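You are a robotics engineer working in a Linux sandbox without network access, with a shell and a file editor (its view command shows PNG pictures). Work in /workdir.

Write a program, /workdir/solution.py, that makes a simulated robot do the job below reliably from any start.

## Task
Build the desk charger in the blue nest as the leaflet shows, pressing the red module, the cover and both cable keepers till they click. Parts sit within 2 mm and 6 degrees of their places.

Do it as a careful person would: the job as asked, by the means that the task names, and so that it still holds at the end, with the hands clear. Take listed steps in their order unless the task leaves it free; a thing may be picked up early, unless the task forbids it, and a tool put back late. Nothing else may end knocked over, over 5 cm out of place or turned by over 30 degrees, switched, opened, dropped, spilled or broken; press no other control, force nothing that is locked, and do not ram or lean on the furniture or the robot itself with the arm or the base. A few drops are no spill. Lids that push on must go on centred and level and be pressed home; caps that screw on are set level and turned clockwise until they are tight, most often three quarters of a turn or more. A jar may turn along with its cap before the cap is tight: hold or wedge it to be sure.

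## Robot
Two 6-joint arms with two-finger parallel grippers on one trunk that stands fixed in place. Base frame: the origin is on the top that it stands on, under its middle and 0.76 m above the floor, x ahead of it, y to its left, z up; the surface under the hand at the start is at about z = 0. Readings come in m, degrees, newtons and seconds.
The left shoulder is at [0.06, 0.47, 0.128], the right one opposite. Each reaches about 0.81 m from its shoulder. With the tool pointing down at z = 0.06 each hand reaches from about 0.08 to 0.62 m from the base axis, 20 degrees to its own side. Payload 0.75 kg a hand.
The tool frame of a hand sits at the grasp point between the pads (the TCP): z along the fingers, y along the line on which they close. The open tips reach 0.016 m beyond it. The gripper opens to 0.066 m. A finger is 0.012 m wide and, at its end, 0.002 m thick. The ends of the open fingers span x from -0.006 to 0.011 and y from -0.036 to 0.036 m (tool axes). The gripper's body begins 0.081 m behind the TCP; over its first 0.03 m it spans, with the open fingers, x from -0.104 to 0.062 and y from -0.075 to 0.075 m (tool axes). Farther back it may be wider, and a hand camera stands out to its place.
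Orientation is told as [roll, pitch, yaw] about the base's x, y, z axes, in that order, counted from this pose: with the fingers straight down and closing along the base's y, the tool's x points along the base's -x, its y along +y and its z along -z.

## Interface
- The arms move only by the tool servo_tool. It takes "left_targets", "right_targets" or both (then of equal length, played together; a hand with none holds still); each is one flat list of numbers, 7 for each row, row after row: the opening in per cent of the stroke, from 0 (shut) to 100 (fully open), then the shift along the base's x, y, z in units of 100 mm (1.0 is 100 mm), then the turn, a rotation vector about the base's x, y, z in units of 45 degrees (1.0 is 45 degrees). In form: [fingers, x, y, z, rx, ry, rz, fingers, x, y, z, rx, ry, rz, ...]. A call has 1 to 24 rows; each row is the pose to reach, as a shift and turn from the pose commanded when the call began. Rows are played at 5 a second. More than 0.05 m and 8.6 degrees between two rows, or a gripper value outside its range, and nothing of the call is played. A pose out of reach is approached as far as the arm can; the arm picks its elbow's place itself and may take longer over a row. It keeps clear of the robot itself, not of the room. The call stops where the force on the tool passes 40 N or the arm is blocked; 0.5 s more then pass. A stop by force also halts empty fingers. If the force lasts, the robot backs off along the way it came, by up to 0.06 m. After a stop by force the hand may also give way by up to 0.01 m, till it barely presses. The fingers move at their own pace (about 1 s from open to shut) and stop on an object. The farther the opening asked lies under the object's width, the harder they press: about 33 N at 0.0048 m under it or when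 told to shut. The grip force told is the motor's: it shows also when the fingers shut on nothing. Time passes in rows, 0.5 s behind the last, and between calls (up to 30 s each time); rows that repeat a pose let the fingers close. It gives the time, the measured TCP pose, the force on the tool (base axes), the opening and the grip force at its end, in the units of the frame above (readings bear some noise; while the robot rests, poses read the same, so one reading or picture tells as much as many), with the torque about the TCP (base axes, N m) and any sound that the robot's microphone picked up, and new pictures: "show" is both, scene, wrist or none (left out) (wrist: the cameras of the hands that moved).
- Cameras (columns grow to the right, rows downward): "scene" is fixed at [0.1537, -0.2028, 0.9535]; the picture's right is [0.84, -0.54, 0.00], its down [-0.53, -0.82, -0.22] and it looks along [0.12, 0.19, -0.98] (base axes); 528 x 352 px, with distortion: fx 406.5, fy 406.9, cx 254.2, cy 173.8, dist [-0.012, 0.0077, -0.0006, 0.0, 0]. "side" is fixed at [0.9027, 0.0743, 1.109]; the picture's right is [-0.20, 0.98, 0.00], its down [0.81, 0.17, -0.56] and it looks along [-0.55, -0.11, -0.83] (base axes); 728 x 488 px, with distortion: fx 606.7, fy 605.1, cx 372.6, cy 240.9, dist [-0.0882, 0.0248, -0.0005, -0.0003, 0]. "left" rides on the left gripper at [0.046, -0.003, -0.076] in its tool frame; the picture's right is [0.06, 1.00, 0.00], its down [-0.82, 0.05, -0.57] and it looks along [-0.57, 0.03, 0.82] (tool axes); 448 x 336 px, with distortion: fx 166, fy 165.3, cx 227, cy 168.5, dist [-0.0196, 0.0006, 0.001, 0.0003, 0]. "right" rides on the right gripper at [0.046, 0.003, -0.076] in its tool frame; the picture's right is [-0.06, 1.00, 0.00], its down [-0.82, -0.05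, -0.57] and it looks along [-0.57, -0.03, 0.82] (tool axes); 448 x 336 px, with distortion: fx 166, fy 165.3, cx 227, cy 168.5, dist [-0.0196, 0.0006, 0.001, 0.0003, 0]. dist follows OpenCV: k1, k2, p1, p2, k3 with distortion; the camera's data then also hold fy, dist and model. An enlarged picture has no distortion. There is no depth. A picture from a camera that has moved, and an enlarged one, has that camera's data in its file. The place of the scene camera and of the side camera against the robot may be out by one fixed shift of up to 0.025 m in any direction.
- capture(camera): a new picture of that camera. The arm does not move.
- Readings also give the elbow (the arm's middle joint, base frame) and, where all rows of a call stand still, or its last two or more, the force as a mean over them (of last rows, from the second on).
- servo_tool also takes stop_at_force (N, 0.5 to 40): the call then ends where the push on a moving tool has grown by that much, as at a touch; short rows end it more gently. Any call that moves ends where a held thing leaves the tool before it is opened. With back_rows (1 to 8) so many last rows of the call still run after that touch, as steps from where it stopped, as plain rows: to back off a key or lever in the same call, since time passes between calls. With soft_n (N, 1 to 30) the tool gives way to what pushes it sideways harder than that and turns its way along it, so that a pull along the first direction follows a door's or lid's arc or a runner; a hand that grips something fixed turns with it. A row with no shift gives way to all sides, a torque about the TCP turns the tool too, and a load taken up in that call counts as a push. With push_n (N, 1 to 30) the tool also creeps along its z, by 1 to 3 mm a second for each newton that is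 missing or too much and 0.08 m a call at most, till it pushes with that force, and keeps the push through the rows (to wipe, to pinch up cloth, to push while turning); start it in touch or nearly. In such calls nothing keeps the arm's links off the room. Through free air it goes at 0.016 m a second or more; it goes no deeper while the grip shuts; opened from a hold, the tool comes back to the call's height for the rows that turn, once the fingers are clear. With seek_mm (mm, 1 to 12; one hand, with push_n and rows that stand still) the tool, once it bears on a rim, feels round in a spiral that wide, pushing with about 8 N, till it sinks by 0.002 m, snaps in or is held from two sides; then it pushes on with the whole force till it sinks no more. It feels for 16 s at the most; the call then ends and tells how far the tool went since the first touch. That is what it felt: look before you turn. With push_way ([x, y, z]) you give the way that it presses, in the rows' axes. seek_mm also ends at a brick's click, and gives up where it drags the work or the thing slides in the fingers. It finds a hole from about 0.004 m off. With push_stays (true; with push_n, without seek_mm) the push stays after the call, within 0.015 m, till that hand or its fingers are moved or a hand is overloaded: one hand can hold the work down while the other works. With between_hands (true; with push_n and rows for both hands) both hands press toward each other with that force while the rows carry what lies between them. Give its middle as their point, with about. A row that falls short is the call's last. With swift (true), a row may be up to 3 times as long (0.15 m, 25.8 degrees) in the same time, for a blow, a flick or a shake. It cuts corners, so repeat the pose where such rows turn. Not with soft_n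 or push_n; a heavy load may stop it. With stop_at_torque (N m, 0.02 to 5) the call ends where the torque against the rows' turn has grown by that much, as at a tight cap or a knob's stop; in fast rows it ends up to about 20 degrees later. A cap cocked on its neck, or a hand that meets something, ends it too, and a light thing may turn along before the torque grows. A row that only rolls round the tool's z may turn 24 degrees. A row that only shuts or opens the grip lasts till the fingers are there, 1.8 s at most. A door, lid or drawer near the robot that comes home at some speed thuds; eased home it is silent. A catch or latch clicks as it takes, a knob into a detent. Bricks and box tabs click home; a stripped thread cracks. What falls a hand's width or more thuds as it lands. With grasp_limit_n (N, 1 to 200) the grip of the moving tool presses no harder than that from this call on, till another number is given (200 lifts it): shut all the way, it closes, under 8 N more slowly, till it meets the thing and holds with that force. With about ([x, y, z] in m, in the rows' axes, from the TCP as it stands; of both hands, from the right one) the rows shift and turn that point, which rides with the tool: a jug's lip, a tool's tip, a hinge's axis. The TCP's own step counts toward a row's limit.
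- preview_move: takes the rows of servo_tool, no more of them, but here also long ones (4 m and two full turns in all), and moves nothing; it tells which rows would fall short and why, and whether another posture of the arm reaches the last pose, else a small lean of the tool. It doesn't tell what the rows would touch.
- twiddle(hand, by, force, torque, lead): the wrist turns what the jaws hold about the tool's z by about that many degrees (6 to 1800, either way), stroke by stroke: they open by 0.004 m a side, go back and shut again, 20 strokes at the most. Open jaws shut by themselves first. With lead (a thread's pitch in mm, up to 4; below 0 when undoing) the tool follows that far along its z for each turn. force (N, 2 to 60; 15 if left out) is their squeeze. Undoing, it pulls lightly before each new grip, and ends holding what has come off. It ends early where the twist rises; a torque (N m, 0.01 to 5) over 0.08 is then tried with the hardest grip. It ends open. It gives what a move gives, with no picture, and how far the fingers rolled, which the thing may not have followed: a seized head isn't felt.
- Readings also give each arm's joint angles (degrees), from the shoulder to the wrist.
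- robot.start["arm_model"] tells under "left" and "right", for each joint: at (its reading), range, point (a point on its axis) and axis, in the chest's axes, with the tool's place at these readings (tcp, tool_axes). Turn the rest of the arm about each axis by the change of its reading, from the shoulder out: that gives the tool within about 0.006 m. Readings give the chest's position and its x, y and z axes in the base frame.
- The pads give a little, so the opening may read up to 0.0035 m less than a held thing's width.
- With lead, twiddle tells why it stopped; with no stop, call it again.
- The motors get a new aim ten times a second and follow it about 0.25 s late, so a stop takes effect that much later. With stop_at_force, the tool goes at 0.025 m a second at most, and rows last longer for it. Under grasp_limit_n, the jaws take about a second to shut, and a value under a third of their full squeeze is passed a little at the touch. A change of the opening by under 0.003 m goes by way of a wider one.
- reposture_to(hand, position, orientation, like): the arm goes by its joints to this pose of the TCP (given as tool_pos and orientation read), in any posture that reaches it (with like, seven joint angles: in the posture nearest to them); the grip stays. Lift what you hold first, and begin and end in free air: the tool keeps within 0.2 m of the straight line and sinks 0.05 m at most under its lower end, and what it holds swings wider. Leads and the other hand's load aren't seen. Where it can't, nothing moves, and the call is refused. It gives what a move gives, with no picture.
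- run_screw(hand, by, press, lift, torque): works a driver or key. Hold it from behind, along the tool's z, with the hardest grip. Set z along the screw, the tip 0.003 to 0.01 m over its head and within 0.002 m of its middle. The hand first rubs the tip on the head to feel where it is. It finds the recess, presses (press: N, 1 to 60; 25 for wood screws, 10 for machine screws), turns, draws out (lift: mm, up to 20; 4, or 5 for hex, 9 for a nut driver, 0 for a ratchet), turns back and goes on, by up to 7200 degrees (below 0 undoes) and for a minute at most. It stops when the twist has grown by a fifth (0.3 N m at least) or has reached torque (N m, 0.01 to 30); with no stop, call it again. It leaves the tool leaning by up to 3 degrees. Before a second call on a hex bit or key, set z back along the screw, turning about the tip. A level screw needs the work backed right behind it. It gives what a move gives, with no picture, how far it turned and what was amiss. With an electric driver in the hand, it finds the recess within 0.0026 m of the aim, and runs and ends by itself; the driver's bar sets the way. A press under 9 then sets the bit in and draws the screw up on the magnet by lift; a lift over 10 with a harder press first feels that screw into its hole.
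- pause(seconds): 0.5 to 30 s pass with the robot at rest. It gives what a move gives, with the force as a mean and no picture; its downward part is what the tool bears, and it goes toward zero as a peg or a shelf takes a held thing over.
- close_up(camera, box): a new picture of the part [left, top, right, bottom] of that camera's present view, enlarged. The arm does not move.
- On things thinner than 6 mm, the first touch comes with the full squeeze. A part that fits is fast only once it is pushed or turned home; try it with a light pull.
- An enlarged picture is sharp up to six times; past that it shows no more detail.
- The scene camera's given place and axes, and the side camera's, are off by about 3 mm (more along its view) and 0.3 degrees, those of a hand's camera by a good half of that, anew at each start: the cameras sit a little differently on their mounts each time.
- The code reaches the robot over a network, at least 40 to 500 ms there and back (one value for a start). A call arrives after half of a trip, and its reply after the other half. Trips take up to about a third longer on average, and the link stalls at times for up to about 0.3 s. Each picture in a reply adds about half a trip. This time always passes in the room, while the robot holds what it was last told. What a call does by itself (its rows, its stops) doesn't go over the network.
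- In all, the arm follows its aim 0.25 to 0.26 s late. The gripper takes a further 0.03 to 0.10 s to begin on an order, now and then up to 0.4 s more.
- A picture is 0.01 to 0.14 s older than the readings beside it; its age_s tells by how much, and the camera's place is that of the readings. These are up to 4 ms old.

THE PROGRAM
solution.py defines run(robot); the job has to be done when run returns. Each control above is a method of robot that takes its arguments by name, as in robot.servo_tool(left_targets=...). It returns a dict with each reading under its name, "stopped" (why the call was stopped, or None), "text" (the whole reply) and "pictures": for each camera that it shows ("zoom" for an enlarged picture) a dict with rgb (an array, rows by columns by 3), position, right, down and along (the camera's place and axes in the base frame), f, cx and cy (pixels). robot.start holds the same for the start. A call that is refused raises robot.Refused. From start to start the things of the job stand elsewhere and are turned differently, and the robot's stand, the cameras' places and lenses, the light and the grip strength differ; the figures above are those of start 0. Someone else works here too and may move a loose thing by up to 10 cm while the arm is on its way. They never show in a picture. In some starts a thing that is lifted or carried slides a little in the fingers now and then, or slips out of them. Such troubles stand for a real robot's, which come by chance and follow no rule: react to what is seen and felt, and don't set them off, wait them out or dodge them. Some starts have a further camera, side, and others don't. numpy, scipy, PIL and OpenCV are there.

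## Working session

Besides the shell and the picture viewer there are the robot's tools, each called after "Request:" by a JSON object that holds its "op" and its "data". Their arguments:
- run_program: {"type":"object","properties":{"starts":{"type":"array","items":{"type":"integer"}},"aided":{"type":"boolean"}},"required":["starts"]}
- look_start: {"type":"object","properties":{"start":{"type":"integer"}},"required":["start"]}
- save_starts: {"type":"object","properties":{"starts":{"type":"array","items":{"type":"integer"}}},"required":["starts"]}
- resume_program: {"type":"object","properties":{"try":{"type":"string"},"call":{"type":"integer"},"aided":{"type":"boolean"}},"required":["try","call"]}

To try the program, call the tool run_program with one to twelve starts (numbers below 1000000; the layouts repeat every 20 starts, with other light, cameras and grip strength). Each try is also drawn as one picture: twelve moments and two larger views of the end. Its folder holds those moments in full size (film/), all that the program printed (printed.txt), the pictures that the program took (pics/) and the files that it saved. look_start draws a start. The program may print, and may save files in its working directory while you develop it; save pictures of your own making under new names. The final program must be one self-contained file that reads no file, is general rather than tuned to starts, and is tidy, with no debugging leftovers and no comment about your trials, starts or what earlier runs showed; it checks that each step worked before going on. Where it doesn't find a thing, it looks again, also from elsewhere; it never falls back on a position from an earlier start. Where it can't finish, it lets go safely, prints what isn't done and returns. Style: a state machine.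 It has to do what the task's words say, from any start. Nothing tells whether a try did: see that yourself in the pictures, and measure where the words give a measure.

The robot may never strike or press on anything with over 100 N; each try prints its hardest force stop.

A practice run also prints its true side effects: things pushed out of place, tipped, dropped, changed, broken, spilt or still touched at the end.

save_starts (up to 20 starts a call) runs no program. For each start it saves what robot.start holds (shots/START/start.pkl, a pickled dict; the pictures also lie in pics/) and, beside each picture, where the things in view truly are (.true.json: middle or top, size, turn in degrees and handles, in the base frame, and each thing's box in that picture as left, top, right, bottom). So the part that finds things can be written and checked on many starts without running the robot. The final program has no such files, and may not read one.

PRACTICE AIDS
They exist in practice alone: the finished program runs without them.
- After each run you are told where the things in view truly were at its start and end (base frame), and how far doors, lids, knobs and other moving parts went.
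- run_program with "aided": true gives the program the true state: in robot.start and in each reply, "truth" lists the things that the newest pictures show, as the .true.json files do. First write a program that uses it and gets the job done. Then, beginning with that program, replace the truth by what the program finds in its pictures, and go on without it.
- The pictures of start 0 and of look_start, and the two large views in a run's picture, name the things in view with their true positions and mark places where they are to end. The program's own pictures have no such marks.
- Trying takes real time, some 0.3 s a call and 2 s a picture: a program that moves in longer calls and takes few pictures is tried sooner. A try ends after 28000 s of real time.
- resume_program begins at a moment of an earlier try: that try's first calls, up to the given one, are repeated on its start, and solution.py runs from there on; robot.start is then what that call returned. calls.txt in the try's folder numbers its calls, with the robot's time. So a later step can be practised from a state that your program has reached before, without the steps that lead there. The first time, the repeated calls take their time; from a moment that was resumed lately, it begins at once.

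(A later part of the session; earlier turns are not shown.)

```bash
cd /workdir; cat src/h_plan.py src/j_bench.py
```

```text
# ---------------------------------------------------------------- room to move

TIP = np.array([2.9, 0.0, 16.0])


def rim(x, y, z, spacing):
    """Points round a level rectangle."""
    xs, ys = (np.linspace(a, b, int(abs(b - a) / spacing) + 2) for a, b in (x, y))
    return [(u, v, z) for u in xs for v in ys if u in x or v in y]


@functools.lru_cache(maxsize=None)
def finger_points(opening):
    """Points on both fingers' ends, in the tool frame."""
    points = []
    for back in (0, 2.5, 5, 8, 12, 17, 23, 30):
        x, y = (-2.2 - 0.367 * back, 7.9 + 0.192 * back), (0.1 * back, 1.7 + 0.442 * back)
        points += rim(x, y, 16 - back, 4 + 0.25 * back)
    points = np.array(points) + (0, opening / 2, 0)
    return np.vstack([points, points * (1, -1, 1)]).astype(np.float32)


@functools.lru_cache(maxsize=None)
def body_points(opening):
    """Points on the fingers' roots, the gripper, its camera and the wrist."""
    half = opening / 2
    points = rim((-18, 16), (-half - 20, half + 20), -24, 14) + rim((-26, 22), (-half - 26, half + 26), -42, 14)
    points += rim((-34, 33), (-half - 28, half + 28), -62, 16) + rim((-22, 27), (-75, 75), -76, 16)
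    points += rim((32, 62), (-24, 24), -68, 14) + rim((32, 64), (-24, 24), -92, 14)
    points += rim((-104, -30), (-25, 25), -91, 16) + rim((-116, 40), (-25, 25), -112, 24) + rim((-116, 40), (-35, 35), -148, 24)
    return np.array(points + rim((-40, 40), (-40, 40), -220, 40), np.float32)


class Room:
    """How high things stand over each square millimetre of the table."""

    CORNER, SHAPE = np.array([-150, -600]), (850, 1200)
    CLUTTER, LEVELS = 45.0, (0, TRAY_TOP, NEST_FLOOR + 7, NEST_FLOOR + 20, NEST_FLOOR + 36)

    def __init__(self, tray, things, clutter):
        self.heights = np.zeros(self.SHAPE, np.float32)
        self.fill(apply(tray.pose, tray.kind.model.hull), TRAY_TOP)
        for thing in things:
            self.draw(thing)
        self.clutter = clutter
        self.far, self.side = apply(tray.pose, tray.kind.model.hull)[:, 0].max(), tray.middle[1]
        self.grown = {}

    def lower(self, depth):
        self.heights -= depth
        self.grown.clear()

    @classmethod
    def cells(cls, points):
        return np.clip((points[..., :2] - cls.CORNER).astype(np.int32), 0, np.array(cls.SHAPE, np.int32) - 1)

    def fill(self, points, height):
        cv2.fillConvexPoly(self.heights, cv2.convexHull(self.cells(points)[:, ::-1].copy()), height)

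    def draw(self, thing):
        points = apply(thing.pose, np.vstack([thing.kind.model.skin, thing.kind.model.point]))
        cells = self.cells(points)
        low, high = cells.min(0), cells.max(0) + 1
        patch = np.zeros(high - low + 8, np.float32)
        np.maximum.at(patch, tuple((cells - low + 4).T), points[:, 2].astype(np.float32))
        gaps = np.ones((1 + 2 * round(thing.kind.spacing * 1.4),) * 2)
        area = self.heights[low[0]:high[0], low[1]:high[1]]
        np.maximum(area, cv2.morphologyEx(patch, cv2.MORPH_CLOSE, gaps)[4:-4, 4:-4], out=area)

    def height(self, points, margin=0):
        """The greatest height within the margin of each point."""
        if margin not in self.grown:
            self.grown[margin] = cv2.dilate(self.heights, cv2.getStructuringElement(cv2.MORPH_ELLIPSE, (2 * margin + 1,) * 2))
        cells = self.cells(points)
        return self.grown[margin][cells[..., 0], cells[..., 1]]

    def floors(self, place, reach):
        """The levels on which a thing near the place may lie."""
        around = place[:2] + np.vstack([circle(0, 0, reach, 8), circle(0, 0, reach / 2, 6)])
        return sorted({min(self.LEVELS, key=lambda level: abs(level - height)) for height in self.height(around)})

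    def bears(self, model, T):
        """Whether a thing could be at rest in this pose: neither sunk into what is there nor hovering over it."""
        points = apply(T, model.skin[::3])
        over = points[:, 2] - self.height(points)
        lowest = points[:, 2] < points[:, 2].min() + 7
        return np.mean(over < -5) < 0.12 and np.mean(over[lowest] < 11) > 0.3 and over.min() < 6

    def fence(self, points):
        """How far points are from the pole, from the leaflet behind the tray and from the feeder to its right."""
        x, y, z = np.moveaxis(points, -1, 0)
        return np.minimum.reduce([np.hypot(x, y) - 58, self.far + 54 + 0.48 * z - x, np.maximum(y - self.side + 415, 340 - x)])

    def clearance(self, world, margin):
        """For each row of points, how far its lowest is over what stands there."""
        return np.minimum(world[..., 2] - self.height(world, margin), self.fence(world) + 5).min(-1)

    def crowding(self, world):
        """For each row of points, how far they reach into the space that unknown things may take."""
        cells = self.cells(world)
        return (self.clutter[cells[..., 0], cells[..., 1]] * np.clip(1 - world[..., 2] / self.CLUTTER, 0, 1)).sum(-1)

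    def cost(self, tools, openings):
        """The cost of having the gripper at each of these poses, with each of the openings in turn."""
        body = placed(tools, body_points(max(openings)))
        gap_to_body = self.clearance(body, 5)
        cost = np.where(gap_to_body > 4, np.clip(1 - gap_to_body / 15, 0, 1) + self.crowding(body), np.inf)
        for opening in openings:
            fit_so_far = np.flatnonzero(np.isfinite(cost))
            fingers = placed(tools[fit_so_far], finger_points(opening))
            tight, roomy = self.clearance(fingers, 1), self.clearance(fingers, 3)
            extra = 0.3 * np.clip(1 - tight / 3, 0, 1) + 0.4 * (roomy < 0) + 0.1 * self.crowding(fingers)
            cost[fit_so_far] += np.where(tight > 0.2, extra / len(openings), np.inf)
        return cost


def placed(poses, points):
    """The points as they lie for each pose."""
    poses = poses.astype(np.float32)
    return points @ np.swapaxes(poses[:, :3, :3], 1, 2) + poses[:, None, :3, 3]


def route(arm, goal, room, load=()):
    """Joint readings that lead to the goal's, well over all that is in the way; load holds points on what is carried."""
    opening = round(max(arm.width, arm.opening))
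    points = np.vstack([finger_points(opening)[::3], body_points(opening), np.reshape(load, (-1, 3))]).astype(np.float32)
    between = [arm.folded(70)] if (abs(arm.joints[0]) > 110) != (abs(goal[0]) > 110) else []
    options = []
    for rises in sorted(itertools.product((0, 2, 4, 7, 10, 14, 20), repeat=2), key=sum):
        first, last = (q - (0, rise, 0, 0, 0, 0) for q, rise in zip((arm.joints, goal), rises))
        corners = [first, *between, last]
        fine = np.vstack([np.linspace(a, b, int(np.abs(b - a).max() / 1.5) + 2) for a, b in zip(corners, corners[1:])])
        world = placed(arm.true_pose(fine), points)
        fence = room.fence(world).min(1)
        spare = min((world[..., 2] - room.height(world, 10)).min() - 16, fence.min() - min(fence[0] - 2, fence[-1] - 2, 10))
        options.append((spare, [first] * 3 * bool(rises[0]) + between + [last] * 3 * bool(rises[1]) + [goal]))
        if spare >= 0:
            break
    return max(options, key=lambda option: option[0])[1]


# ---------------------------------------------------------------- choosing grasps

class Grasps:
    """The ways to hold one kind of thing: the tool's poses in its frame, the widths and the costs."""

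    def __init__(self, kind):
        pad = np.array([(x, 0, z) for x in np.linspace(-1.7, 7.4, 10) for z in np.linspace(7.5, 15.5, 9)])
        at_tip = pad[:, 2] > 13
        poses, widths, areas, offsets = [], [], [], []
        for axis, (width, patches) in kind.faces.items():
            closing, others = np.eye(3)[axis], np.delete(np.arange(3), axis)
            for side, swing in itertools.product(SIDES, range(0, 360, 15)):
                approach = rot(closing * swing) @ np.eye(3)[others[1]]
                R = np.c_[np.cross(side * closing, approach), side * closing, approach]
                for anchor, along, across in itertools.product(kind.anchors, np.arange(-6, 6.1, 1.5), (-3, 0, 3)):
                    T = pose(R, anchor + R @ ((across, 0, along) - TIP))
                    u, v = apply(T, pad)[:, others].T
                    on = np.any([(u > u0) & (u < u1) & (v > v0) & (v < v1) for u0, u1, v0, v1 in patches], axis=0)
                    if on[at_tip].sum() >= 5:
                        poses.append(T), widths.append(width), offsets.append(abs(across) + 6 - along)
                        areas.append(on.sum() + on[at_tip].sum())
        area = np.array(areas) / max(areas)
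        keep = area > 0.3
        self.poses, self.widths = np.array(poses)[keep], np.array(widths)[keep]
        self.costs = (2.5 * (1 - area) ** 2 + 0.05 * np.array(offsets))[keep]
        self.kind = kind

    def opening(self, width, spare):
        return round(min(width + spare, Arm.STROKE))

    def costs_at(self, arm, T, room, spare, lean_cost):
        """For each grasp, the cost of using it on the thing at T, and the tool's pose for that."""
        costs, tools = np.full(len(self.poses), np.inf), np.zeros_like(self.poses)
        for twin in self.kind.twins:
            options = T @ twin @ self.poses
            lean = np.degrees(np.arccos(np.clip(-options[:, 2, 2], -1, 1)))
            cost = np.where(lean < 62, lean_cost * (lean / 45) ** 2, np.inf)
            upright = np.flatnonzero(np.isfinite(cost))
            cost[upright] += np.maximum(arm.strain(options[upright]), arm.strain(shift(0, 0, 25) @ options[upright]))
            for width in np.unique(self.widths):
                open_to = np.flatnonzero((cost < costs) & (self.widths == width))
                if len(open_to):
                    cost[open_to] += room.cost(options[open_to], (round(width), self.opening(width, spare)))
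            better = cost < costs
            costs[better], tools[better] = cost[better], options[better]
        return costs, tools


@functools.lru_cache(maxsize=None)
def grasps_of(kind):
    return Grasps(kind)


PICK_SPARE, SEAT_SPARE = 9, 5
Plan = collections.namedtuple('Plan', 'cost arm grip width goal final')


def free_spots(room, kind, near):
    """Places on the bare table where a part may be put down on the way."""
    grid = np.stack(np.mgrid[150:330:10, -260:261:10], -1).reshape(-1, 2)
    taken = ((room.heights > room.heights.min() + 1) | (room.clutter > 0)).astype(np.uint8)
    cells = room.cells(grid)
    space = cv2.distanceTransform(1 - taken, cv2.DIST_L2, 5)[cells[:, 0], cells[:, 1]] - kind.model.size / 2
    spots = []
    for wish in near:
        merit = np.minimum(space, 55) - 0.15 * np.linalg.norm(grid - wish[:2], axis=1) - 200 * (space < 8)
        if all(np.linalg.norm(grid[merit.argmax()] - spot) > 40 for spot in spots):
            spots.append(grid[merit.argmax()])
    return spots


def plan_transfer(arms, kind, start, seats, room, penalties):
    """The cheapest next move of a part towards one of its seats, or None.

    penalties(arm, tools) adds what earlier attempts have taught about taking it from the start.
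    """
    grasps = grasps_of(kind)
    picks, onward = {}, {}
    for arm in arms:
        costs, tools = grasps.costs_at(arm, start, room, PICK_SPARE, 0.5)
        picks[arm] = costs + grasps.costs + penalties(arm, tools), tools
        onward[arm] = [(*grasps.costs_at(arm, seat, room, SEAT_SPARE, 3.5), True) for seat in seats]

    def cheapest():
        options = []
        for arm, (pick, tools) in picks.items():
            for costs, goals, final in onward[arm]:
                k = (pick + costs).argmin()
                options.append(Plan(pick[k] + costs[k], arm, inv(start) @ tools[k], grasps.widths[k],
                                    goals[k] @ inv(tools[k]) @ start, final))
        return min(options, key=lambda plan: plan.cost)

    if cheapest().cost > 2.5:
        wishes = [start[:3, 3], seats[0][:3, 3], np.array([240, 0])]
        stops = [kind.resting(R, spot, 0) for spot in free_spots(room, kind, wishes) for R in lying_ways(kind, 30, kind.stands)]
        tables = {arm: [grasps.costs_at(arm, T, room, PICK_SPARE, 0.5) for T in stops] for arm in arms}
        handling = {arm: np.array([costs for costs, _ in tables[arm]]) for arm in arms}
        rest = {arm: np.min([costs for costs, _, _ in onward[arm]], axis=0) for arm in arms}
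        for _ in range(3):
            from_stop = 1.5 + np.min([(handling[arm] + grasps.costs + rest[arm]).min(1) for arm in arms], axis=0)
            rest = {arm: np.minimum(rest[arm], (handling[arm] + from_stop[:, None]).min(0)) for arm in arms}
        for arm in arms:
            onward[arm] += [(costs + later, goals, False) for (costs, goals), later in zip(tables[arm], from_stop)]
    plan = cheapest()
    return plan if np.isfinite(plan.cost) else None


def vantage(arm, point, distance, room, earlier=(), opening=Arm.STROKE):
    """A tool pose whose camera sees the point from that far, if possible from another side than the earlier rays."""
    heading = np.degrees(np.arctan2(*(point - arm.shoulder)[1::-1]))
    R = np.array([rot(Z * heading) @ rot(Y * -lean) @ rot(Z * roll) @ rot(Y * tip) @ DOWN
                  for lean in (0, 12, 24, 36, 48) for roll in range(-160, 161, 20) for tip in (-12, 0, 12)])
    sight = unit(np.array([-0.3, 0.0, 1.0]))
    tools = pose(R, point - R @ (arm.mount[:3, 3] + distance * sight))
    rays = R @ sight
    slant = np.degrees(np.arccos(-rays[:, 2]))
    cost = arm.strain(tools) + ((slant - (26 if distance < 200 else 10)) / 20) ** 2 + np.abs(arm.aim(tools) - arm.joints)[:, 3:].max(1) / 250
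    for ray in earlier:
        cost += 3 * np.clip(1 - np.degrees(np.arccos(np.clip(rays @ ray, -1, 1))) / 42, 0, 1)
    lines = point - rays[:, None] * np.arange(22.0, 80, 4)[:, None]
    cost += 2 * (room.clearance(lines, 4) < 4)
    hand = placed(tools, np.vstack([finger_points(round(opening))[::3], body_points(round(opening))]))
    cost += np.where(room.clearance(hand, 8) > 12, room.crowding(hand), np.inf)
    return tools[cost.argmin()] if np.isfinite(cost.min()) else None


# ---------------------------------------------------------------- moving and looking

def spread(mm, degrees):
    return np.array([mm] * 3 + [degrees] * 3, float)


def sliding(mm, degrees):
    """The spread of a thing that stays on its level."""
    return np.array([mm, mm, 0.05 * mm, 0.05 * degrees, 0.05 * degrees, degrees])


def raised(T, height):
    return shift(0, 0, height) @ T


ANY = 1e3
WORK_AREA = box((70, 590), (-420, 400), (0,), None).points


class Bench:
    """The robot, and the things on the table as far as they are known."""

    def __init__(self, robot):
        self.robot, self.belief = Link(robot), Belief()
        self.arms = [Arm(self.robot, side) for side in ('left', 'right')]
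        for arm in self.arms:
            self.belief.admit(arm, arm.SPREAD)
            self.belief.admit(arm.camera, spread(1.6, 0.2))
        pictures = robot.start['pictures']
< truncated lines 300-341 >
...)[:2]) - 70 * (arm is self.arm))

    def picture(self, point, field):
        arm = self.arm
        picture = arm.camera.close_up(self.robot, point, field)
        arm.note(camera_pose(picture) @ inv(arm.mount))
        self.belief.age(arm)
        return View(picture, arm.camera.pose, arm.camera)

    def view_of(self, point, distance, field, earlier=()):
        """Goes where the hand's camera sees the point, from another side than in the earlier views, and looks."""
        rays = [unit(point - view.camera[:3, 3]) for view in earlier]
        room = self.room()
        for farther in (0, 30, 70):
            tool = vantage(self.arm, point, distance + farther, room, rays)
            if tool is not None:
                self.arm.opening = Arm.STROKE
                self.go(tool)
                return self.picture(point, field)
        raise Trouble('there is no place to look from')

    def shade(self, view, thing):
        """Tells the view where its camera is, and what may stand before the thing."""
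        view.refresh()
        eye, middle, arm = view.camera[:3, 3], thing.middle, view.source.holder
        view.blockers = [(f.kind.model, f.pose) for f in arm.fingers()] if arm and thing.kind not in FINGERS.values() else []
        for other in [self.tray, self.nest] + self.parts:
            share = np.clip((other.middle - eye) @ (middle - eye) / ((middle - eye) @ (middle - eye)), 0, 1)
            distance = np.linalg.norm(eye + share * (middle - eye) - other.middle)
            if other is not thing and distance < (other.kind.model.size + thing.kind.model.size) / 2:
                view.blockers.append((other.kind.model, other.pose))

    def track(self, view, thing, slack=None, need=0.4, along=()):
        """Corrects the belief by a view of a thing, and tells if it was seen.

        It may have moved by about the slack, and then the things in along have moved with it.
        """
        belief, camera = self.belief, view.source
        self.shade(view, thing)
        T, support, info = belief.sight(view, camera, thing)
        if slack is not None:
            wider = belief.sight(view, camera, thing, slack)
            if wider[1] > support + 0.07:
                T, support, info = wider
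        if support < need * thing.kind.contrast:
            return False
        info = tempered(info, thing.kind.model, T, view.camera[:3, 3])
        if belief.surprise(thing, camera, T, info) > 4.5:
            if slack is None:
                return False
            belief.loosen(list(dict.fromkeys([thing, *along])), slack)
        belief.relate(thing, camera, T, info)
        return True

    def showing(self, view, thing):
        """The length of the thing's edges that the view shows."""
        self.shade(view, thing)
        contour = Contour(view, thing.kind.model, thing.pose)
        if len(contour.index) <= 5:
            return 0.0
        contour.lay(thing.pose)
        return contour.length

    def track_work(self, view):
        """Corrects the belief about the nest and the large parts in it, and tells if they were seen."""
        lengths = {thing: self.showing(view, thing) for thing in self.work() if thing.kind.model.size > 60}
        seen = False
        for thing in sorted(lengths, key=lengths.get, reverse=True):
            if lengths[thing] > 90 and not (thing.kind is BOARD and 'top cover' in self.fitted):
                slack = sliding(2, 1.5) if not seen and lengths[thing] > 0.6 * max(lengths.values()) else None
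                seen |= (seen or slack is not None) and self.track(view, thing, slack, along=self.work())
        return seen

    def adopt(self, thing, views, sightings):
        """Starts the belief about a thing afresh from its sightings in the latest views."""
        model = thing.kind.model
        thing.local = sightings[-1].T
        self.belief.admit(thing, spread(30, 10))
        for view, seen in zip(views, sightings):
            T, _, info = fit(model, seen.T, [view], (1.0,), (seen.T, np.diag(1 / spread(1, 2) ** 2)))
            info = tempered(info + np.diag(1 / spread(5, 5) ** 2), model, T, view.camera[:3, 3])
            if view is not views[-1]:
                info = np.linalg.solve(np.eye(6) + info @ np.diag(spread(1.2, 0.5) ** 2), info)
            self.belief.relate(thing, view.source, view.source.pose @ inv(views[-1].camera) @ T, info)
        self.ground(thing)

    def ground(self, thing, tolerance=(3.0, 9.0)):
        """Takes in that a thing lies flat on the table, if it seems to."""
        kind, T = thing.kind, thing.pose
        up = max((twin[:3, :3] @ axis for twin in kind.twins for axis in kind.rests), key=lambda axis: T[2, :3] @ axis)
        if kind is GUIDE and abs(up[2]) < 0.5:
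            up = unit(T[2, :3] * (1, 1, 0))
        flat = kind.resting(aligning(T[:3, :3] @ up, Z) @ T[:3, :3], thing.middle, 0)
        miss = gap(flat, T)
        if abs(miss[2]) < tolerance[0] and np.linalg.norm(miss[3:]) < tolerance[1]:
            tilt = 0.03 if kind in (NEST, TRAY) else 2.0 if kind is GUIDE and up[2] > 0.5 else 0.7
            self.belief.assume(thing, WORLD, flat, (ANY, ANY, 0.15, tilt, tilt, ANY))

    def balance(self, view):
        """Learns a camera's colour cast from the grey tray, and returns the view without it."""
        self.shade(view, self.tray)
        top = apply(self.tray.pose, TRAY.model.skin[TRAY.model.skin_normal[:, 2] > 0.9][::20])
        pixels = view.project(top[view.free(top)])[0]
        if len(pixels) < 50:
            return view
        grey = np.median(view.sample(view.rgb, pixels[None])[0], axis=0)
        change = np.clip((0.985, 1, 1.015) * grey[1:2] / grey, 0.9, 1.1).astype(np.float32)
        view.source.gain = view.source.gain * change
        return View(dict(view.picture, rgb=view.picture['rgb'] * change), view.camera, view.source)

    def calibrate(self):
        """Learns the working arm's errors from views of the nest, the tray and its own fingers."""
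        arm, views = self.arm, []
        self.find_nest()
        for finger in arm.fingers():
            views = views or [self.picture(apply(arm.pose, (0, 0, -4)), 76)]
            self.track(views[0], finger, need=0.3)
        for _ in range(3):
            views.append(self.view_of(self.nest.middle, 175, 175, views[1:]))
            if not self.track(views[-1], self.nest, need=0.35):
                self.find_nest()
        view = self.view_of(self.tray.middle, 270, 400)
        self.track(view, self.tray, need=0.3)
        self.balance(view)
        arm.calibrated = True

    def find_nest(self, view=None, reach=125):
        """Finds the nest, by default with the hand's camera, and with it what is fitted in it."""
        nest, belief = self.nest, self.belief
        view = view or self.view_of(nest.middle, 250, 330)
        self.shade(view, nest)
        others = [blocker for blocker in view.blockers if blocker[0] not in [part.kind.model for part in self.work()]]

        def judged(T):
            view.blockers = others + [(part.kind.model, T @ inv(nest.pose) @ part.pose) for part in self.fitted.values()]
            T, _, info = fit(NEST.model, T, [view], (4, 2.5, 1.6, 1.0), (T, np.diag(1 / spread(5, 2) ** 2)))
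            return Sighting(view, NEST.model, T), info

        view.blockers = others
        firmness = (0, 0, 1, 99, 99, 0) if view.source in self.overheads else (0,) * 6
        poses = [s.T for s in recognise(view, NEST, nest.middle, reach, None, firmness)[:3]] + [nest.pose]
        best, info = max((judged(twin_near(NEST, T, nest.pose)) for T in poses), key=lambda rival: rival[0].score)
        if best.support < 0.4 or best.colour < 0.6:
            raise Trouble('the nest is not where it was')
        info = tempered(info, NEST.model, best.T, view.camera[:3, 3])
        if belief.surprise(nest, view.source, best.T, info) > 4.5:
            moved = best.T @ inv(nest.pose)
            for thing in self.work():
                thing.local = moved @ thing.local
            belief.loosen(self.work(), spread(30, 10))
            self.shake_work()
        belief.relate(nest, view.source, best.T, info)
        self.ground(nest, (40, 15))

    def shake_work(self):
        """Allows that the fitted parts have moved within their play."""
        for first in range(1, min(len(self.work()), 3)):
            self.belief.loosen(self.work()[first:], sliding(0.3, 0.3))

    def locate(self, part, place, reach):
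        """Looks at a place from two sides or more, and tells whether the part lies there."""
        kind, model = part.kind, part.kind.model
        room, views, rivals = self.room(without=part), [], []
        for count in range(1, 5):
            part.local = shift(*(place - part.middle)) @ part.local
            views.append(self.view_of(place, 125 + 0.45 * model.size, 1.1 * model.size + 2 * reach, views))
            self.shade(views[-1], part)
            fresh = [seen.T for seen in recognise(views[-1], kind, place, reach, room)]
            rivals = weighed(views, kind, fresh[:3] + [rival[-1].T for _, rival in rivals] + fresh[3:])
            merit, best = rivals[0] if rivals else (0, [])
            need = max([0.42] + [0.72 * seen.support for seen in best])
            good = [(view, seen) for view, seen in zip(views, best) if seen.support > need and seen.colour > 0.55]
            if not good or good[-1][0] is not views[-1]:
                if count - len(good) > 1:
                    return False
                continue
            place, reach = apply(best[-1].T, model.middle), 7
            if count == 4 or len(good) > 1 and (len(rivals) < 2 or merit - rivals[1][0] > 0.15):
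                self.adopt(part, *zip(*good))
                return True
        return False

    def find_fixtures(self, view):
        """Finds the tray and the nest in a top view."""
        for fixture in (self.tray, self.nest):
            kind = fixture.kind
            view.refresh()
            rivals = [recognise(view.crop(place, kind.model.size + 110), kind, place, 25, None, (0, 0, 0, 99, 99, 0))[0]
                      for place in likely_places(view, kind, 2)]
            best = max(rivals, key=lambda rival: rival.score, default=None)
            if best is None or best.support < 0.35:
                raise Trouble('the tray or the nest is not in sight')
            fixture.local = best.T
            self.belief.admit(fixture, spread(30, 10))
            self.belief.assume(fixture, view.source, best.T, (1.5, 1.5, 4, 0.3, 0.3, 0.3))
            self.ground(fixture, (60, 15))

    def overview(self, number):
        """A top view: first from each fixed camera, then from a hand over each part of the table; at last None."""
        if number < len(self.overheads):
            for arm in self.arms:
                self.park(arm)
            view = self.overheads[number].panorama(self.robot, WORK_AREA, 1.5)
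            self.track(view, self.tray, need=0.3)
            return self.balance(view)
        for x, y in list(itertools.product((480, 350, 220), (-180, 0, 180)))[number - len(self.overheads):]:
            place = np.array([x, self.tray.middle[1] + y, 0])
            self.use(self.nearest_arm(place))
            view = self.view_of(place, 270, 280)
            return top_view([view.picture], view.source, place + box(120, 130, (0,), None).points, 1.5)
        return None

    def lose(self, part):
        self.parts.remove(part)
        self.missing.append(part)

    def judge(self, view, part):
        """How well a view bears out that a part lies near where it is believed to be."""
        self.shade(view, part)
        near = view.crop(part.middle, part.kind.model.size + 30)
        return Sighting(near, part.kind.model, self.belief.sight(near, view.source, part, sliding(1, 2))[0])

    def scan(self, view):
        """Checks the loose parts that a top view shows, and looks in it for the missing ones."""
        view.refresh()
        for part in self.loose():
            seen = self.judge(view, part)
            if seen.share > 0.7 and (seen.support < 0.3 or seen.colour < 0.4):
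                self.lose(part)
        spots = view.on_level(np.moveaxis(np.indices(view.shape[::-1])[::-1], 0, -1), 0)
        strange = foreign(view, self.tray) & (self.room().fence(spots) > 0)
        for thing in [self.nest] + self.parts:
            strange &= ~silhouette(view, apply(thing.pose, thing.kind.model.hull), 3)
        for large in (True, False, False):
            kinds = dict.fromkeys(part.kind for part in self.missing if (part.kind.model.size > 60) == large)
            offers = [offer for kind in kinds for offer in self.offers(view, kind, strange)]
            for _, kind, T in sorted(offers, key=lambda offer: -offer[0]):
                part = next((part for part in self.missing if part.kind is kind), None)
                hull = apply(T, kind.model.hull)
                if part and not any(self.overlap(other, apply(T, kind.model.middle), kind) for other in self.parts):
                    self.enter(part, T, view.source)
                    strange &= ~silhouette(view, hull, 3)
        if view.source in self.overheads:
            cells = Room.cells(spots[cv2.morphologyEx(strange.astype(np.uint8), cv2.MORPH_OPEN, np.ones((9, 9))) > 0])
            self.clutter = np.zeros(Room.SHAPE, np.float32)
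            self.clutter[cells[:, 0], cells[:, 1]] = 1

    @staticmethod
    def overlap(thing, middle, kind):
        model, local = thing.kind.model, apply(inv(thing.pose), middle)
        return np.linalg.norm(local - np.clip(local, model.low, model.high)) < 0.16 * kind.model.size

    def enter(self, part, T, camera):
        part.local = T
        self.belief.admit(part, spread(30, 10))
        self.belief.assume(part, camera, T, spread(1.5, 4))
        self.missing.remove(part)
        self.parts.append(part)

    def offers(self, view, kind, strange):
        """Scores, with kind and pose, for where a missing part may be among the strange pixels of a top view."""
        size, room, offers = kind.model.size, self.room(), []
        for place in likely_places(view, kind, 7, strange if size < 60 else None):
            self.shade(view, Thing(kind, shift(*(place - kind.model.middle))))
            doubts = sum(other is kind and np.linalg.norm((spot - place)[:2]) < 20 for other, spot in self.refuted)
            for seen in recognise(view.crop(place, size + 40), kind, place, 10, room, (0, 0, 1, 0.2, 0.2, 0))[:2]:
                inner, near, far = (silhouette(view, apply(seen.T, kind.model.hull), margin) for margin in (-1, 2, 8))
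                if seen.support > 0.3 and seen.colour > 0.5:
                    alone = strange[inner].mean() - 1.5 * strange[far & ~near].mean()
                    offers.append((seen.score + 0.4 * alone - 0.25 * doubts, kind, seen.T))
            if len(distinct(kind, [T for score, _, T in offers if score > 0.65], 2)) >= sum(part.kind is kind for part in self.missing):
                break
        return offers
```

```bash
cd /workdir; sed -n 28,75p src/j_bench.py; cat src/f_arm.py src/g_belief.py
```

```text
        for arm in self.arms:
            self.belief.admit(arm, arm.SPREAD)
            self.belief.admit(arm.camera, spread(1.6, 0.2))
        pictures = robot.start['pictures']
        self.overheads = [Camera(name, pictures[name], camera_pose(pictures[name])) for name in ('scene', 'side') if name in pictures]
        for camera in self.overheads:
            self.belief.admit(camera, spread(15, 0.3))
        self.tray, self.nest = Thing(TRAY, np.eye(4)), Thing(NEST, np.eye(4))
        self.parts, self.missing = [], [Thing(step.kind, np.eye(4)) for step in STEPS]
        self.fitted, self.refuted = {}, []
        self.clutter = np.zeros(Room.SHAPE, np.float32)

    def room(self, without=None):
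        return Room(self.tray, [t for t in [self.nest] + self.parts if t is not without and not t.holder], self.clutter)

    def work(self):
        """The nest and what is fitted in it."""
        return [self.nest, *self.fitted.values()]

    def loose(self):
        return [part for part in self.parts if part not in self.work() and not part.holder]

    def go(self, goal):
        """Takes the working arm's tool to a pose in free air."""
        self.travel(self.arm, self.arm.aim(goal))

    def travel(self, arm, joints):
        load = [apply(t.local, t.kind.model.point[::7]) for t in self.parts if t.holder is arm]
        arm.follow(route(arm, joints, self.room(), *load))

    def park(self, arm):
        if abs(arm.joints[0]) < 140:
            self.travel(arm, arm.folded(150))

    def use(self, arm):
        """Makes this the working arm; the other one gets out of the way."""
        for other in self.arms:
            if other is not arm:
                self.park(other)
        self.arm = arm
        if not arm.calibrated:
            self.calibrate()

    def nearest_arm(self, point):
        """The arm to look at a point with; the working one if it is near enough."""
        return min(self.arms, key=lambda arm: np.linalg.norm((point - arm.shoulder)[:2]) - 70 * (arm is self.arm))



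# ---------------------------------------------------------------- the arms

class Trouble(Exception):
    """Something did not go as planned."""


class Link:
    """The robot's controls, and a count of the clicks that it has heard."""

    def __init__(self, robot):
        self.robot, self.start, self.clicks = robot, robot.start, 0

    def __call__(self, control, **arguments):
        try:
            reply = getattr(self.robot, control)(**arguments)
        except self.robot.Refused as refusal:
            raise Trouble(f'the robot refused a call ({refusal})') from refusal
        self.clicks += any(sound in str(reply.get('heard')) for sound in ('snap', 'click'))
        return reply


class Arm:
    """One arm: its kinematics, what is known of its errors, and its moves.

    The joints are the heading, the upper arm's lean, the elbow's bend, and the wrist's roll,
    pitch and roll. Goals are true poses of the tool.
    """

    UPPER, FORE, HAND, STROKE = 305.94, 300.0, 199.7, 66.0
    LOW, HIGH = np.array([-155, -84, 19, -120, 15, -167]), np.array([155, 77, 158, 120, 120, 167])
    # The error of the readings: a fixed part for each joint, two sags, and a part that changes with posture.
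    SPREAD = np.array([0.8, 0.8, 0.6, 3.0, 1.2, 3.0, 0.3, 0.3, 0.03, 0.04, 0.05, 0.1, 0.1, 0.12])
    PASSING = slice(8, 14)
    STIFFNESS = np.array([0.75, 4.6, 3.9, 0.4, 1.0, 0.2])  # N m per degree

    def __init__(self, robot, side):
        self.robot, self.side, self.sign = robot, side, 1 if side == 'right' else -1
        self.shoulder = np.array([60.0, -470.0 * self.sign, 128.1])
        self.error, self.slot, self.calibrated = np.zeros(14), None, False
        self.droop, self.friction = np.zeros(6), np.array([0.27, 0.7, 0.3, 0.1, 0.22, 0.27])
        self.take(robot.start)
        self.command, self.opening, self.noted = self.reading, self.STROKE, self.joints
        picture = robot.start['pictures'][side]
        self.mount = inv(self.reading) @ camera_pose(picture)
        self.camera = Camera(side, picture, self.mount, self)

    def forward(self, q):
        q = np.moveaxis(np.asarray(q, float), -1, 0)
        waist = spin(Z, q[0])
        upper, fore = waist @ spin(Y, q[1]), waist @ spin(Y, q[1] + q[2])
        R = fore @ spin(Z, q[3]) @ spin(Y, q[4]) @ spin(Z, q[5])
        return pose(R, self.shoulder + upper[..., 2] * self.UPPER + fore[..., 2] * self.FORE + R[..., 2] * self.HAND)

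    def inverse(self, T):
        x, y, z = np.moveaxis(T[..., :3, 3] - T[..., :3, 2] * self.HAND - self.shoulder, -1, 0)
        bend = np.arccos(np.clip((x * x + y * y + z * z - self.UPPER ** 2 - self.FORE ** 2) / (2 * self.UPPER * self.FORE), -1, 1))
        lean = np.arctan2(np.hypot(x, y), z) - np.arctan2(self.FORE * np.sin(bend), self.UPPER + self.FORE * np.cos(bend))
        heading, lean, bend = np.degrees([np.arctan2(y, x), lean, bend])
        M = np.swapaxes(spin(Z, heading) @ spin(Y, lean + bend), -1, -2) @ T[..., :3, :3]
        wrist = np.arctan2(M[..., 1, 2], M[..., 0, 2]), np.arccos(np.clip(M[..., 2, 2], -1, 1)), np.arctan2(M[..., 2, 1], -M[..., 2, 0])
        return np.stack([heading, lean, bend, *np.degrees(wrist)], -1)

    @staticmethod
    def loads(q):
        """How hard the arm's weight pulls on the shoulder and on the elbow, about 1 at full stretch."""
        upper, fore = np.sin(np.radians(q[..., 1])), np.sin(np.radians(q[..., 1] + q[..., 2]))
        return 0.65 * upper + 0.45 * fore, fore

    def terms(self, q):
        """The matrix that turns the error's parts into errors of the joints."""
        B = np.zeros(q.shape + (14,))
        B[..., :6] = B[..., self.PASSING] = np.eye(6)
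        B[..., 1, 6], B[..., 2, 7] = self.loads(q)
        return B

    def true_pose(self, q):
        return self.forward(q + self.terms(q) @ self.error)

    @property
    def pose(self):
        return self.true_pose(self.joints)

    def aim(self, T):
        """The joint readings at which the tool truly has this pose."""
        q = self.inverse(T)
        return q - self.terms(q) @ self.error

    def fingers(self):
        return [Thing(FINGERS[s], shift(0, s * self.width / 2, 0), self) for s in SIDES]

    def slope(self):
        """How the tool's pose depends on the error's parts."""
        q = self.joints + self.terms(self.joints) @ self.error
        here = self.forward(q)
        return np.array([gap(T, here) for T in self.forward(q + 0.01 * np.eye(6))]).T * 100 @ self.terms(q)

    def correct(self, step):
        self.error = self.error + step

    def strain(self, T):
        """A cost for coming near the joints' limits; infinite beyond them."""
        q = self.aim(T)
        room = np.minimum(q - self.LOW, self.HIGH - q)
        cost = (np.clip(1 - room / (10, 10, 22, 50, 12, 14), 0, 1) ** 2).sum(-1)
        return np.where((room > 0).all(-1), cost, np.inf)

    def take(self, reply):
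        def value(name):
            return np.array(reply[f'{self.side}_{name}'], float)

        self.note(pose(Rotation.from_euler('xyz', value('orientation'), degrees=True).as_matrix() @ DOWN, value('tool_pos') * 1000))
        self.width, self.force = float(value('grip_width')) * 1000, value('ft_force')

    def note(self, reading):
        self.reading, self.joints = reading, self.inverse(reading)

    def offset(self, q):
        """By how much the command has to exceed the joint readings for the arm to stay there."""
        shoulder, elbow = self.loads(q)
        return self.droop + np.multiply.outer(shoulder, (0, -1.3, 0, 0, 0, 0)) + np.multiply.outer(elbow, (0, 0, -0.6, 0, 0, 0))

    def play(self, commands, **options):
        """Runs through commanded poses. Returns why it was stopped, or None."""
        for first in range(0, len(commands), 20):
            chunk = commands[first:first + 20]
            rows = [np.r_[100 * self.opening / self.STROKE, gap(T, self.command) / (100, 100, 100, 45, 45, 45)] for T in chunk]
            reply = self.robot('servo_tool', **{f'{self.side}_targets': np.ravel(rows).tolist()}, **options)
            self.take(reply)
            self.command = chunk[-1]
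            if reply['stopped']:
                self.command = self.reading
                return reply['stopped']
        return None

    def follow(self, way, free=True, **options):
        """Moves through joint readings, leading each joint by its friction, and learns from where it ends."""
        way = np.array(way)
        sense = np.clip(np.diff(way, axis=0, prepend=[self.joints]) / 0.02, -1, 1)
        leading = way + sense * self.friction
        aims = np.vstack([leading, leading[-1], way[-1]]) + self.offset(np.vstack([way, way[-1], way[-1]]))
        commands, last = [], self.inverse(self.command)
        for q in aims:
            for count in itertools.count(1):
                poses = self.forward(np.linspace(last, q, count + 1))
                if all(np.linalg.norm(A[:3, 3] - B[:3, 3]) < 42 and angle(A @ inv(B)) < 8 for A, B in zip(poses, poses[1:])):
                    break
            commands += list(poses[1:])
            last = q
        stopped = self.play(commands, **options)
        if free and stopped:
            raise Trouble(f'the {self.side} hand met something on its way')
        if free:
            miss = np.clip(way[-1] - self.joints, -0.5, 0.5)
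            self.droop += 0.25 * miss
            self.friction = np.clip(self.friction + 0.08 * miss * sense[-1], 0.03, 1.2)
        return stopped

    def glide(self, goal, stride=8.0, free=True, **options):
        """Moves the tool along a straight line, stride mm in each row."""
        start = self.pose
        step = gap(goal, start)
        count = int(max(np.linalg.norm(step[:3]) / stride, np.linalg.norm(step[3:]) / 5)) + 1
        return self.follow(self.aim(np.array([nudged(start, step * k / count) for k in range(1, count + 1)])), free, **options)

    def settle(self, goal, tolerance, tries=4):
        """Nudges the tool till it is within the tolerances along the base's axes."""
        for _ in range(tries):
            if (np.abs(gap(goal, self.pose)[:3]) < tolerance).all():
                return
            self.glide(goal)

    def bear_down(self, point, force):
        """Pushes straight down at a point of the tool frame; the arm has to be in touch there, or nearly."""
        heights = (self.forward(self.joints + np.vstack([np.zeros(6), np.eye(6)])) @ np.r_[point, 1])[:, 2]
        levers = np.degrees(heights[0] - heights[1:]) / 1000
        lead = force * levers / self.STIFFNESS + self.friction * np.clip(levers / 0.05, -1, 1)
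        aims = np.linspace(self.inverse(self.command), self.joints + self.offset(self.joints) + lead, 5)[1:]
        return self.play(list(self.forward(aims)) + [self.forward(aims[-1])])

    def grip(self, opening, **options):
        self.opening = float(np.clip(opening, 0, self.STROKE))
        self.play([self.command] * 3, **options)

    def anchor(self):
        """Makes the commanded pose a known one again; the hand has to be in free air."""
        T = self.forward(self.joints + self.offset(self.joints))
        orientation = Rotation.from_matrix(T[:3, :3] @ DOWN).as_euler('xyz', degrees=True)
        self.take(self.robot('reposture_to', hand=self.side, position=(T[:3, 3] / 1000).tolist(), orientation=orientation.tolist()))
        self.command = T

    def folded(self, heading):
        """The joints with the hand drawn in, this far round from straight ahead towards the other arm."""
        R = rot(Z * heading * self.sign)
        return self.inverse(pose(R @ DOWN, R @ (200, 0, 0) + self.shoulder * (1, 1, 0) + (0, 0, 200)))


# ---------------------------------------------------------------- what is believed about the room

class Thing:
    """A part, a fixture or a camera. Its local pose is in the base frame, or in its holder's tool frame."""

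    def __init__(self, kind, local, holder=None):
        self.kind, self.local, self.holder, self.slot = kind, local, holder, None

    @property
    def pose(self):
        return self.holder.pose @ self.local if self.holder else self.local

    @property
    def middle(self):
        return apply(self.pose, self.kind.model.middle)

    def correct(self, step):
        self.local = nudged(self.local, step)


class Camera(Thing):
    def __init__(self, name, picture, local, holder=None):
        super().__init__(None, local, holder)
        self.name, self.f, self.centre = name, picture['f'], np.array([picture['cx'], picture['cy']])
        self.shape, self.gain = np.array(picture['rgb'].shape[1::-1]), np.ones(3, np.float32)

    def close_up(self, robot, point, field):
        """An enlarged picture of a field that wide, in mm, round a point."""
        local = apply(inv(self.pose), point)
        size = self.shape * np.clip(field / local[2] * self.f / self.shape[1], 1 / 6, 1)
        corner = np.clip(local[:2] / local[2] * self.f + self.centre - size / 2, 0, self.shape - size)
        return self.enlarged(robot, corner, size)

    def enlarged(self, robot, corner, size):
        picture = robot('close_up', camera=self.name, box=np.r_[corner, corner + size].tolist())['pictures']['zoom']
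        return dict(picture, rgb=picture['rgb'] * self.gain)

    def panorama(self, robot, area, resolution):
        """A view of a level area as if the camera looked straight down, joined from enlarged pictures."""
        local = apply(inv(self.pose), area)
        pixels = (local[:, :2] / local[:, 2:] * self.f + self.centre).astype(np.float32)
        low, high = np.maximum(pixels.min(0), 0), np.minimum(pixels.max(0), self.shape)
        size = self.shape / (resolution * local[:, 2].mean() / self.f)
        counts = np.ceil((high - low - 6) / (size - 6)).astype(int)
        tiles = []
        for corner in itertools.product(*(np.linspace(a, b, n) for a, b, n in zip(low, high - size, counts))):
            frame = outline(*np.c_[corner, corner + size]).astype(np.float32)
            if cv2.intersectConvexConvex(frame, cv2.convexHull(pixels))[0] > 100:
                tiles.append(self.enlarged(robot, np.array(corner), size))
        return top_view(tiles, self, area, resolution)


def top_view(tiles, source, area, resolution):
    """Joins pictures from one camera; rows of the result run along y and columns along x."""
    def lens(picture):
        return np.array([[picture['f'], 0, picture['cx']], [0, picture['f'], picture['cy']], [0, 0, 1]])

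    camera = pose(np.c_[Y, X, -Z], source.pose[:3, 3])
    cy, cx, _ = (camera[:3, 3] - area.min(0)) * resolution
    top = dict(f=camera[2, 3] * resolution, cx=cx, cy=cy)
    total = np.zeros((*(np.ptp(area[:, :2], axis=0) * resolution).astype(int), 4), np.float32)
    for tile in tiles:
        fade = np.outer(*(np.minimum(np.arange(n), np.arange(n)[::-1]) for n in tile['rgb'].shape[:2])).astype(np.float32)
        warp = lens(top) @ (inv(camera) @ source.pose)[:3, :3] @ np.linalg.inv(lens(tile))
        total += cv2.warpPerspective(np.dstack([tile['rgb'] * fade[..., None], fade]), warp, total.shape[1::-1])
    return View(dict(top, rgb=total[..., :3] / (total[..., 3:] + 1e-6)), camera, source)


WORLD = Thing(None, np.eye(4))


class Belief:
    """A Kalman filter over the arms' errors and the poses of the cameras and things."""

    def __init__(self):
        self.members, self.P = [], np.zeros((0, 0))

    def admit(self, member, spread):
        """Takes in an arm or thing, or forgets what was known of it, with these standard deviations."""
        if member.slot is None:
            member.slot = slice(len(self.P), len(self.P) + len(spread))
            self.members.append(member)
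            self.P = np.pad(self.P, (0, len(spread)))
        self.P[member.slot], self.P[:, member.slot] = 0, 0
        self.P[member.slot, member.slot] = np.diag(np.square(spread))

    def slope(self, thing, point):
        """How the thing's motion at a point, in the base's axes, depends on the state."""
        J = np.zeros((6, len(self.P)))
        tool = thing.holder.pose if thing.holder else np.eye(4)
        if thing.slot:
            J[:, thing.slot] = lever(point - (tool @ thing.local)[:3, 3]) @ both(tool)
        if thing.holder:
            J[:, thing.holder.slot] = lever(point - tool[:3, 3]) @ thing.holder.slope()
        return J

    def doubt(self, thing, other):
        """The covariance of the thing's pose against the other's, in the base's axes."""
        point = thing.pose[:3, 3]
        H = self.slope(thing, point) - self.slope(other, point)
        return H @ self.P @ H.T

    def relate(self, thing, other, T, info):
        """Takes in that the thing has pose T if the other is where it is believed to be."""
        start = other.pose
        relative, moved = inv(start) @ T, np.zeros(len(self.P))
        for _ in range(3):
            now, frame = thing.pose, other.pose
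            axes = both(start @ inv(frame))
            H = axes @ (self.slope(thing, now[:3, 3]) - self.slope(other, now[:3, 3]))
            gain = self.P @ H.T @ np.linalg.solve(np.eye(6) + info @ H @ self.P @ H.T, info)
            step = gain @ (axes @ gap(frame @ relative, now) + H @ moved) - moved
            for member in self.members:
                member.correct(step[member.slot])
            moved += step
            if np.abs(step).max() < 0.3:
                break
        self.P -= gain @ H @ self.P
        self.P = (self.P + self.P.T) / 2

    def assume(self, thing, other, T, spread):
        """As relate, with a standard deviation for each of the other's axes."""
        axes = both(other.pose)
        self.relate(thing, other, T, axes @ np.diag(1 / np.square(spread)) @ axes.T)

    def loosen(self, things, spread):
        """Allows that the things have moved together by about that much."""
        G = np.zeros((len(self.P), 6))
        centre = apply(things[0].local, things[0].kind.model.middle)
        for thing in things:
            G[thing.slot] = lever(thing.local[:3, 3] - centre) * spread
        self.P += G @ G.T

    def age(self, arm):
        """Lets the part of the arm's error that changes with posture fade as the arm moves."""
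        kept = np.exp(-np.linalg.norm(arm.joints - arm.noted) / 60)
        rows = np.arange(len(self.P))[arm.slot][arm.PASSING]
        arm.error[arm.PASSING] *= kept
        self.P[rows] *= kept
        self.P[:, rows] *= kept
        self.P[rows, rows] += (1 - kept ** 2) * arm.SPREAD[arm.PASSING] ** 2
        arm.noted = arm.joints

    def hand(self, thing, holder):
        """Passes a thing to an arm, or with None to the room."""
        self.age(holder or thing.holder)
        T = thing.pose
        before = self.slope(thing, T[:3, 3])
        thing.holder, thing.local = holder, inv(holder.pose) @ T if holder else T
        after = self.slope(thing, T[:3, 3])
        own = after[:, thing.slot].copy()
        after[:, thing.slot] = 0
        A = np.eye(len(self.P))
        A[thing.slot] = np.linalg.solve(own, before - after)
        self.P = A @ self.P @ A.T

    def sight(self, view, camera, thing, slack=None):
        """Finds a thing in a view near where it is believed to be, or within the slack of that.

        Returns its pose, the share of its edges found and the information in them.
        """
        model, T = thing.kind.model, thing.pose
        scale = view.f / view.project(thing.middle)[1]
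        doubt = self.doubt(thing, camera) + np.diag([0.01, 0.01, 0.01, 0.02, 0.02, 0.02])
        if slack is not None:
            axes = lever(T[:3, 3] - thing.middle) @ both(thing.holder.pose if thing.holder else np.eye(4))
            doubt += axes @ np.diag(np.square(slack)) @ axes.T
        ray, centred = unit(thing.middle - view.camera[:3, 3]), lever(thing.middle - T[:3, 3])
        across = (np.eye(3) - np.outer(ray, ray)) @ centred[:3]
        blur = scale * np.sqrt(np.trace(across @ doubt @ across.T) / 2 + np.trace(doubt[3:, 3:]) * (0.004 * model.size) ** 2)
        prior, fine = (T, np.linalg.inv(6 * doubt)), (2.5, 1.6, 1.0)
        if blur > 0.2 * scale * model.size:
            T = Matcher(view, 110 / (scale * model.size)).best(model, T, 3 * blur)[1]
        widths = [w for w in (14, 9, 6, 4) if w < min(1.3 * blur, 0.04 * scale * model.size)] + list(fine)
        found = [fit(model, T, [view], widths, prior)]
        if blur > 2.5:
            found += [fit(model, anneal(model, prior[0], view, doubt, seed), [view], fine, prior) for seed in range(1 + 2 * (blur > 6))]
        return max(found, key=lambda result: result[1] - 0.004 * gap(result[0], prior[0]) @ (6 * prior[1]) @ gap(result[0], prior[0]))

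    def surprise(self, thing, other, T, info):
        """How far a measured pose is from the believed one, in standard deviations."""
        miss = gap(T, thing.pose)
        return float(np.sqrt(abs(miss @ np.linalg.solve(np.eye(6) + info @ self.doubt(thing, other), info @ miss))))


def tempered(info, model, T, eye):
    """The information of a fit, less what is lost because the model is not exact."""
    middle = apply(T, model.middle)
    ray = middle - eye
    floor = np.zeros((6, 6))
    floor[:3, :3] = (0.1 ** 2 + (0.0005 * np.linalg.norm(ray)) ** 2) * np.eye(3) + np.outer(ray, ray) * (0.25 / model.size) ** 2
    floor[3:, 3:] = (np.eye(3) - 0.7 * np.outer(unit(ray), unit(ray))) * (30 / model.size) ** 2
    floor = lever(T[:3, 3] - middle) @ floor @ lever(T[:3, 3] - middle).T
    return np.linalg.solve(np.eye(6) + info @ floor, info)
```

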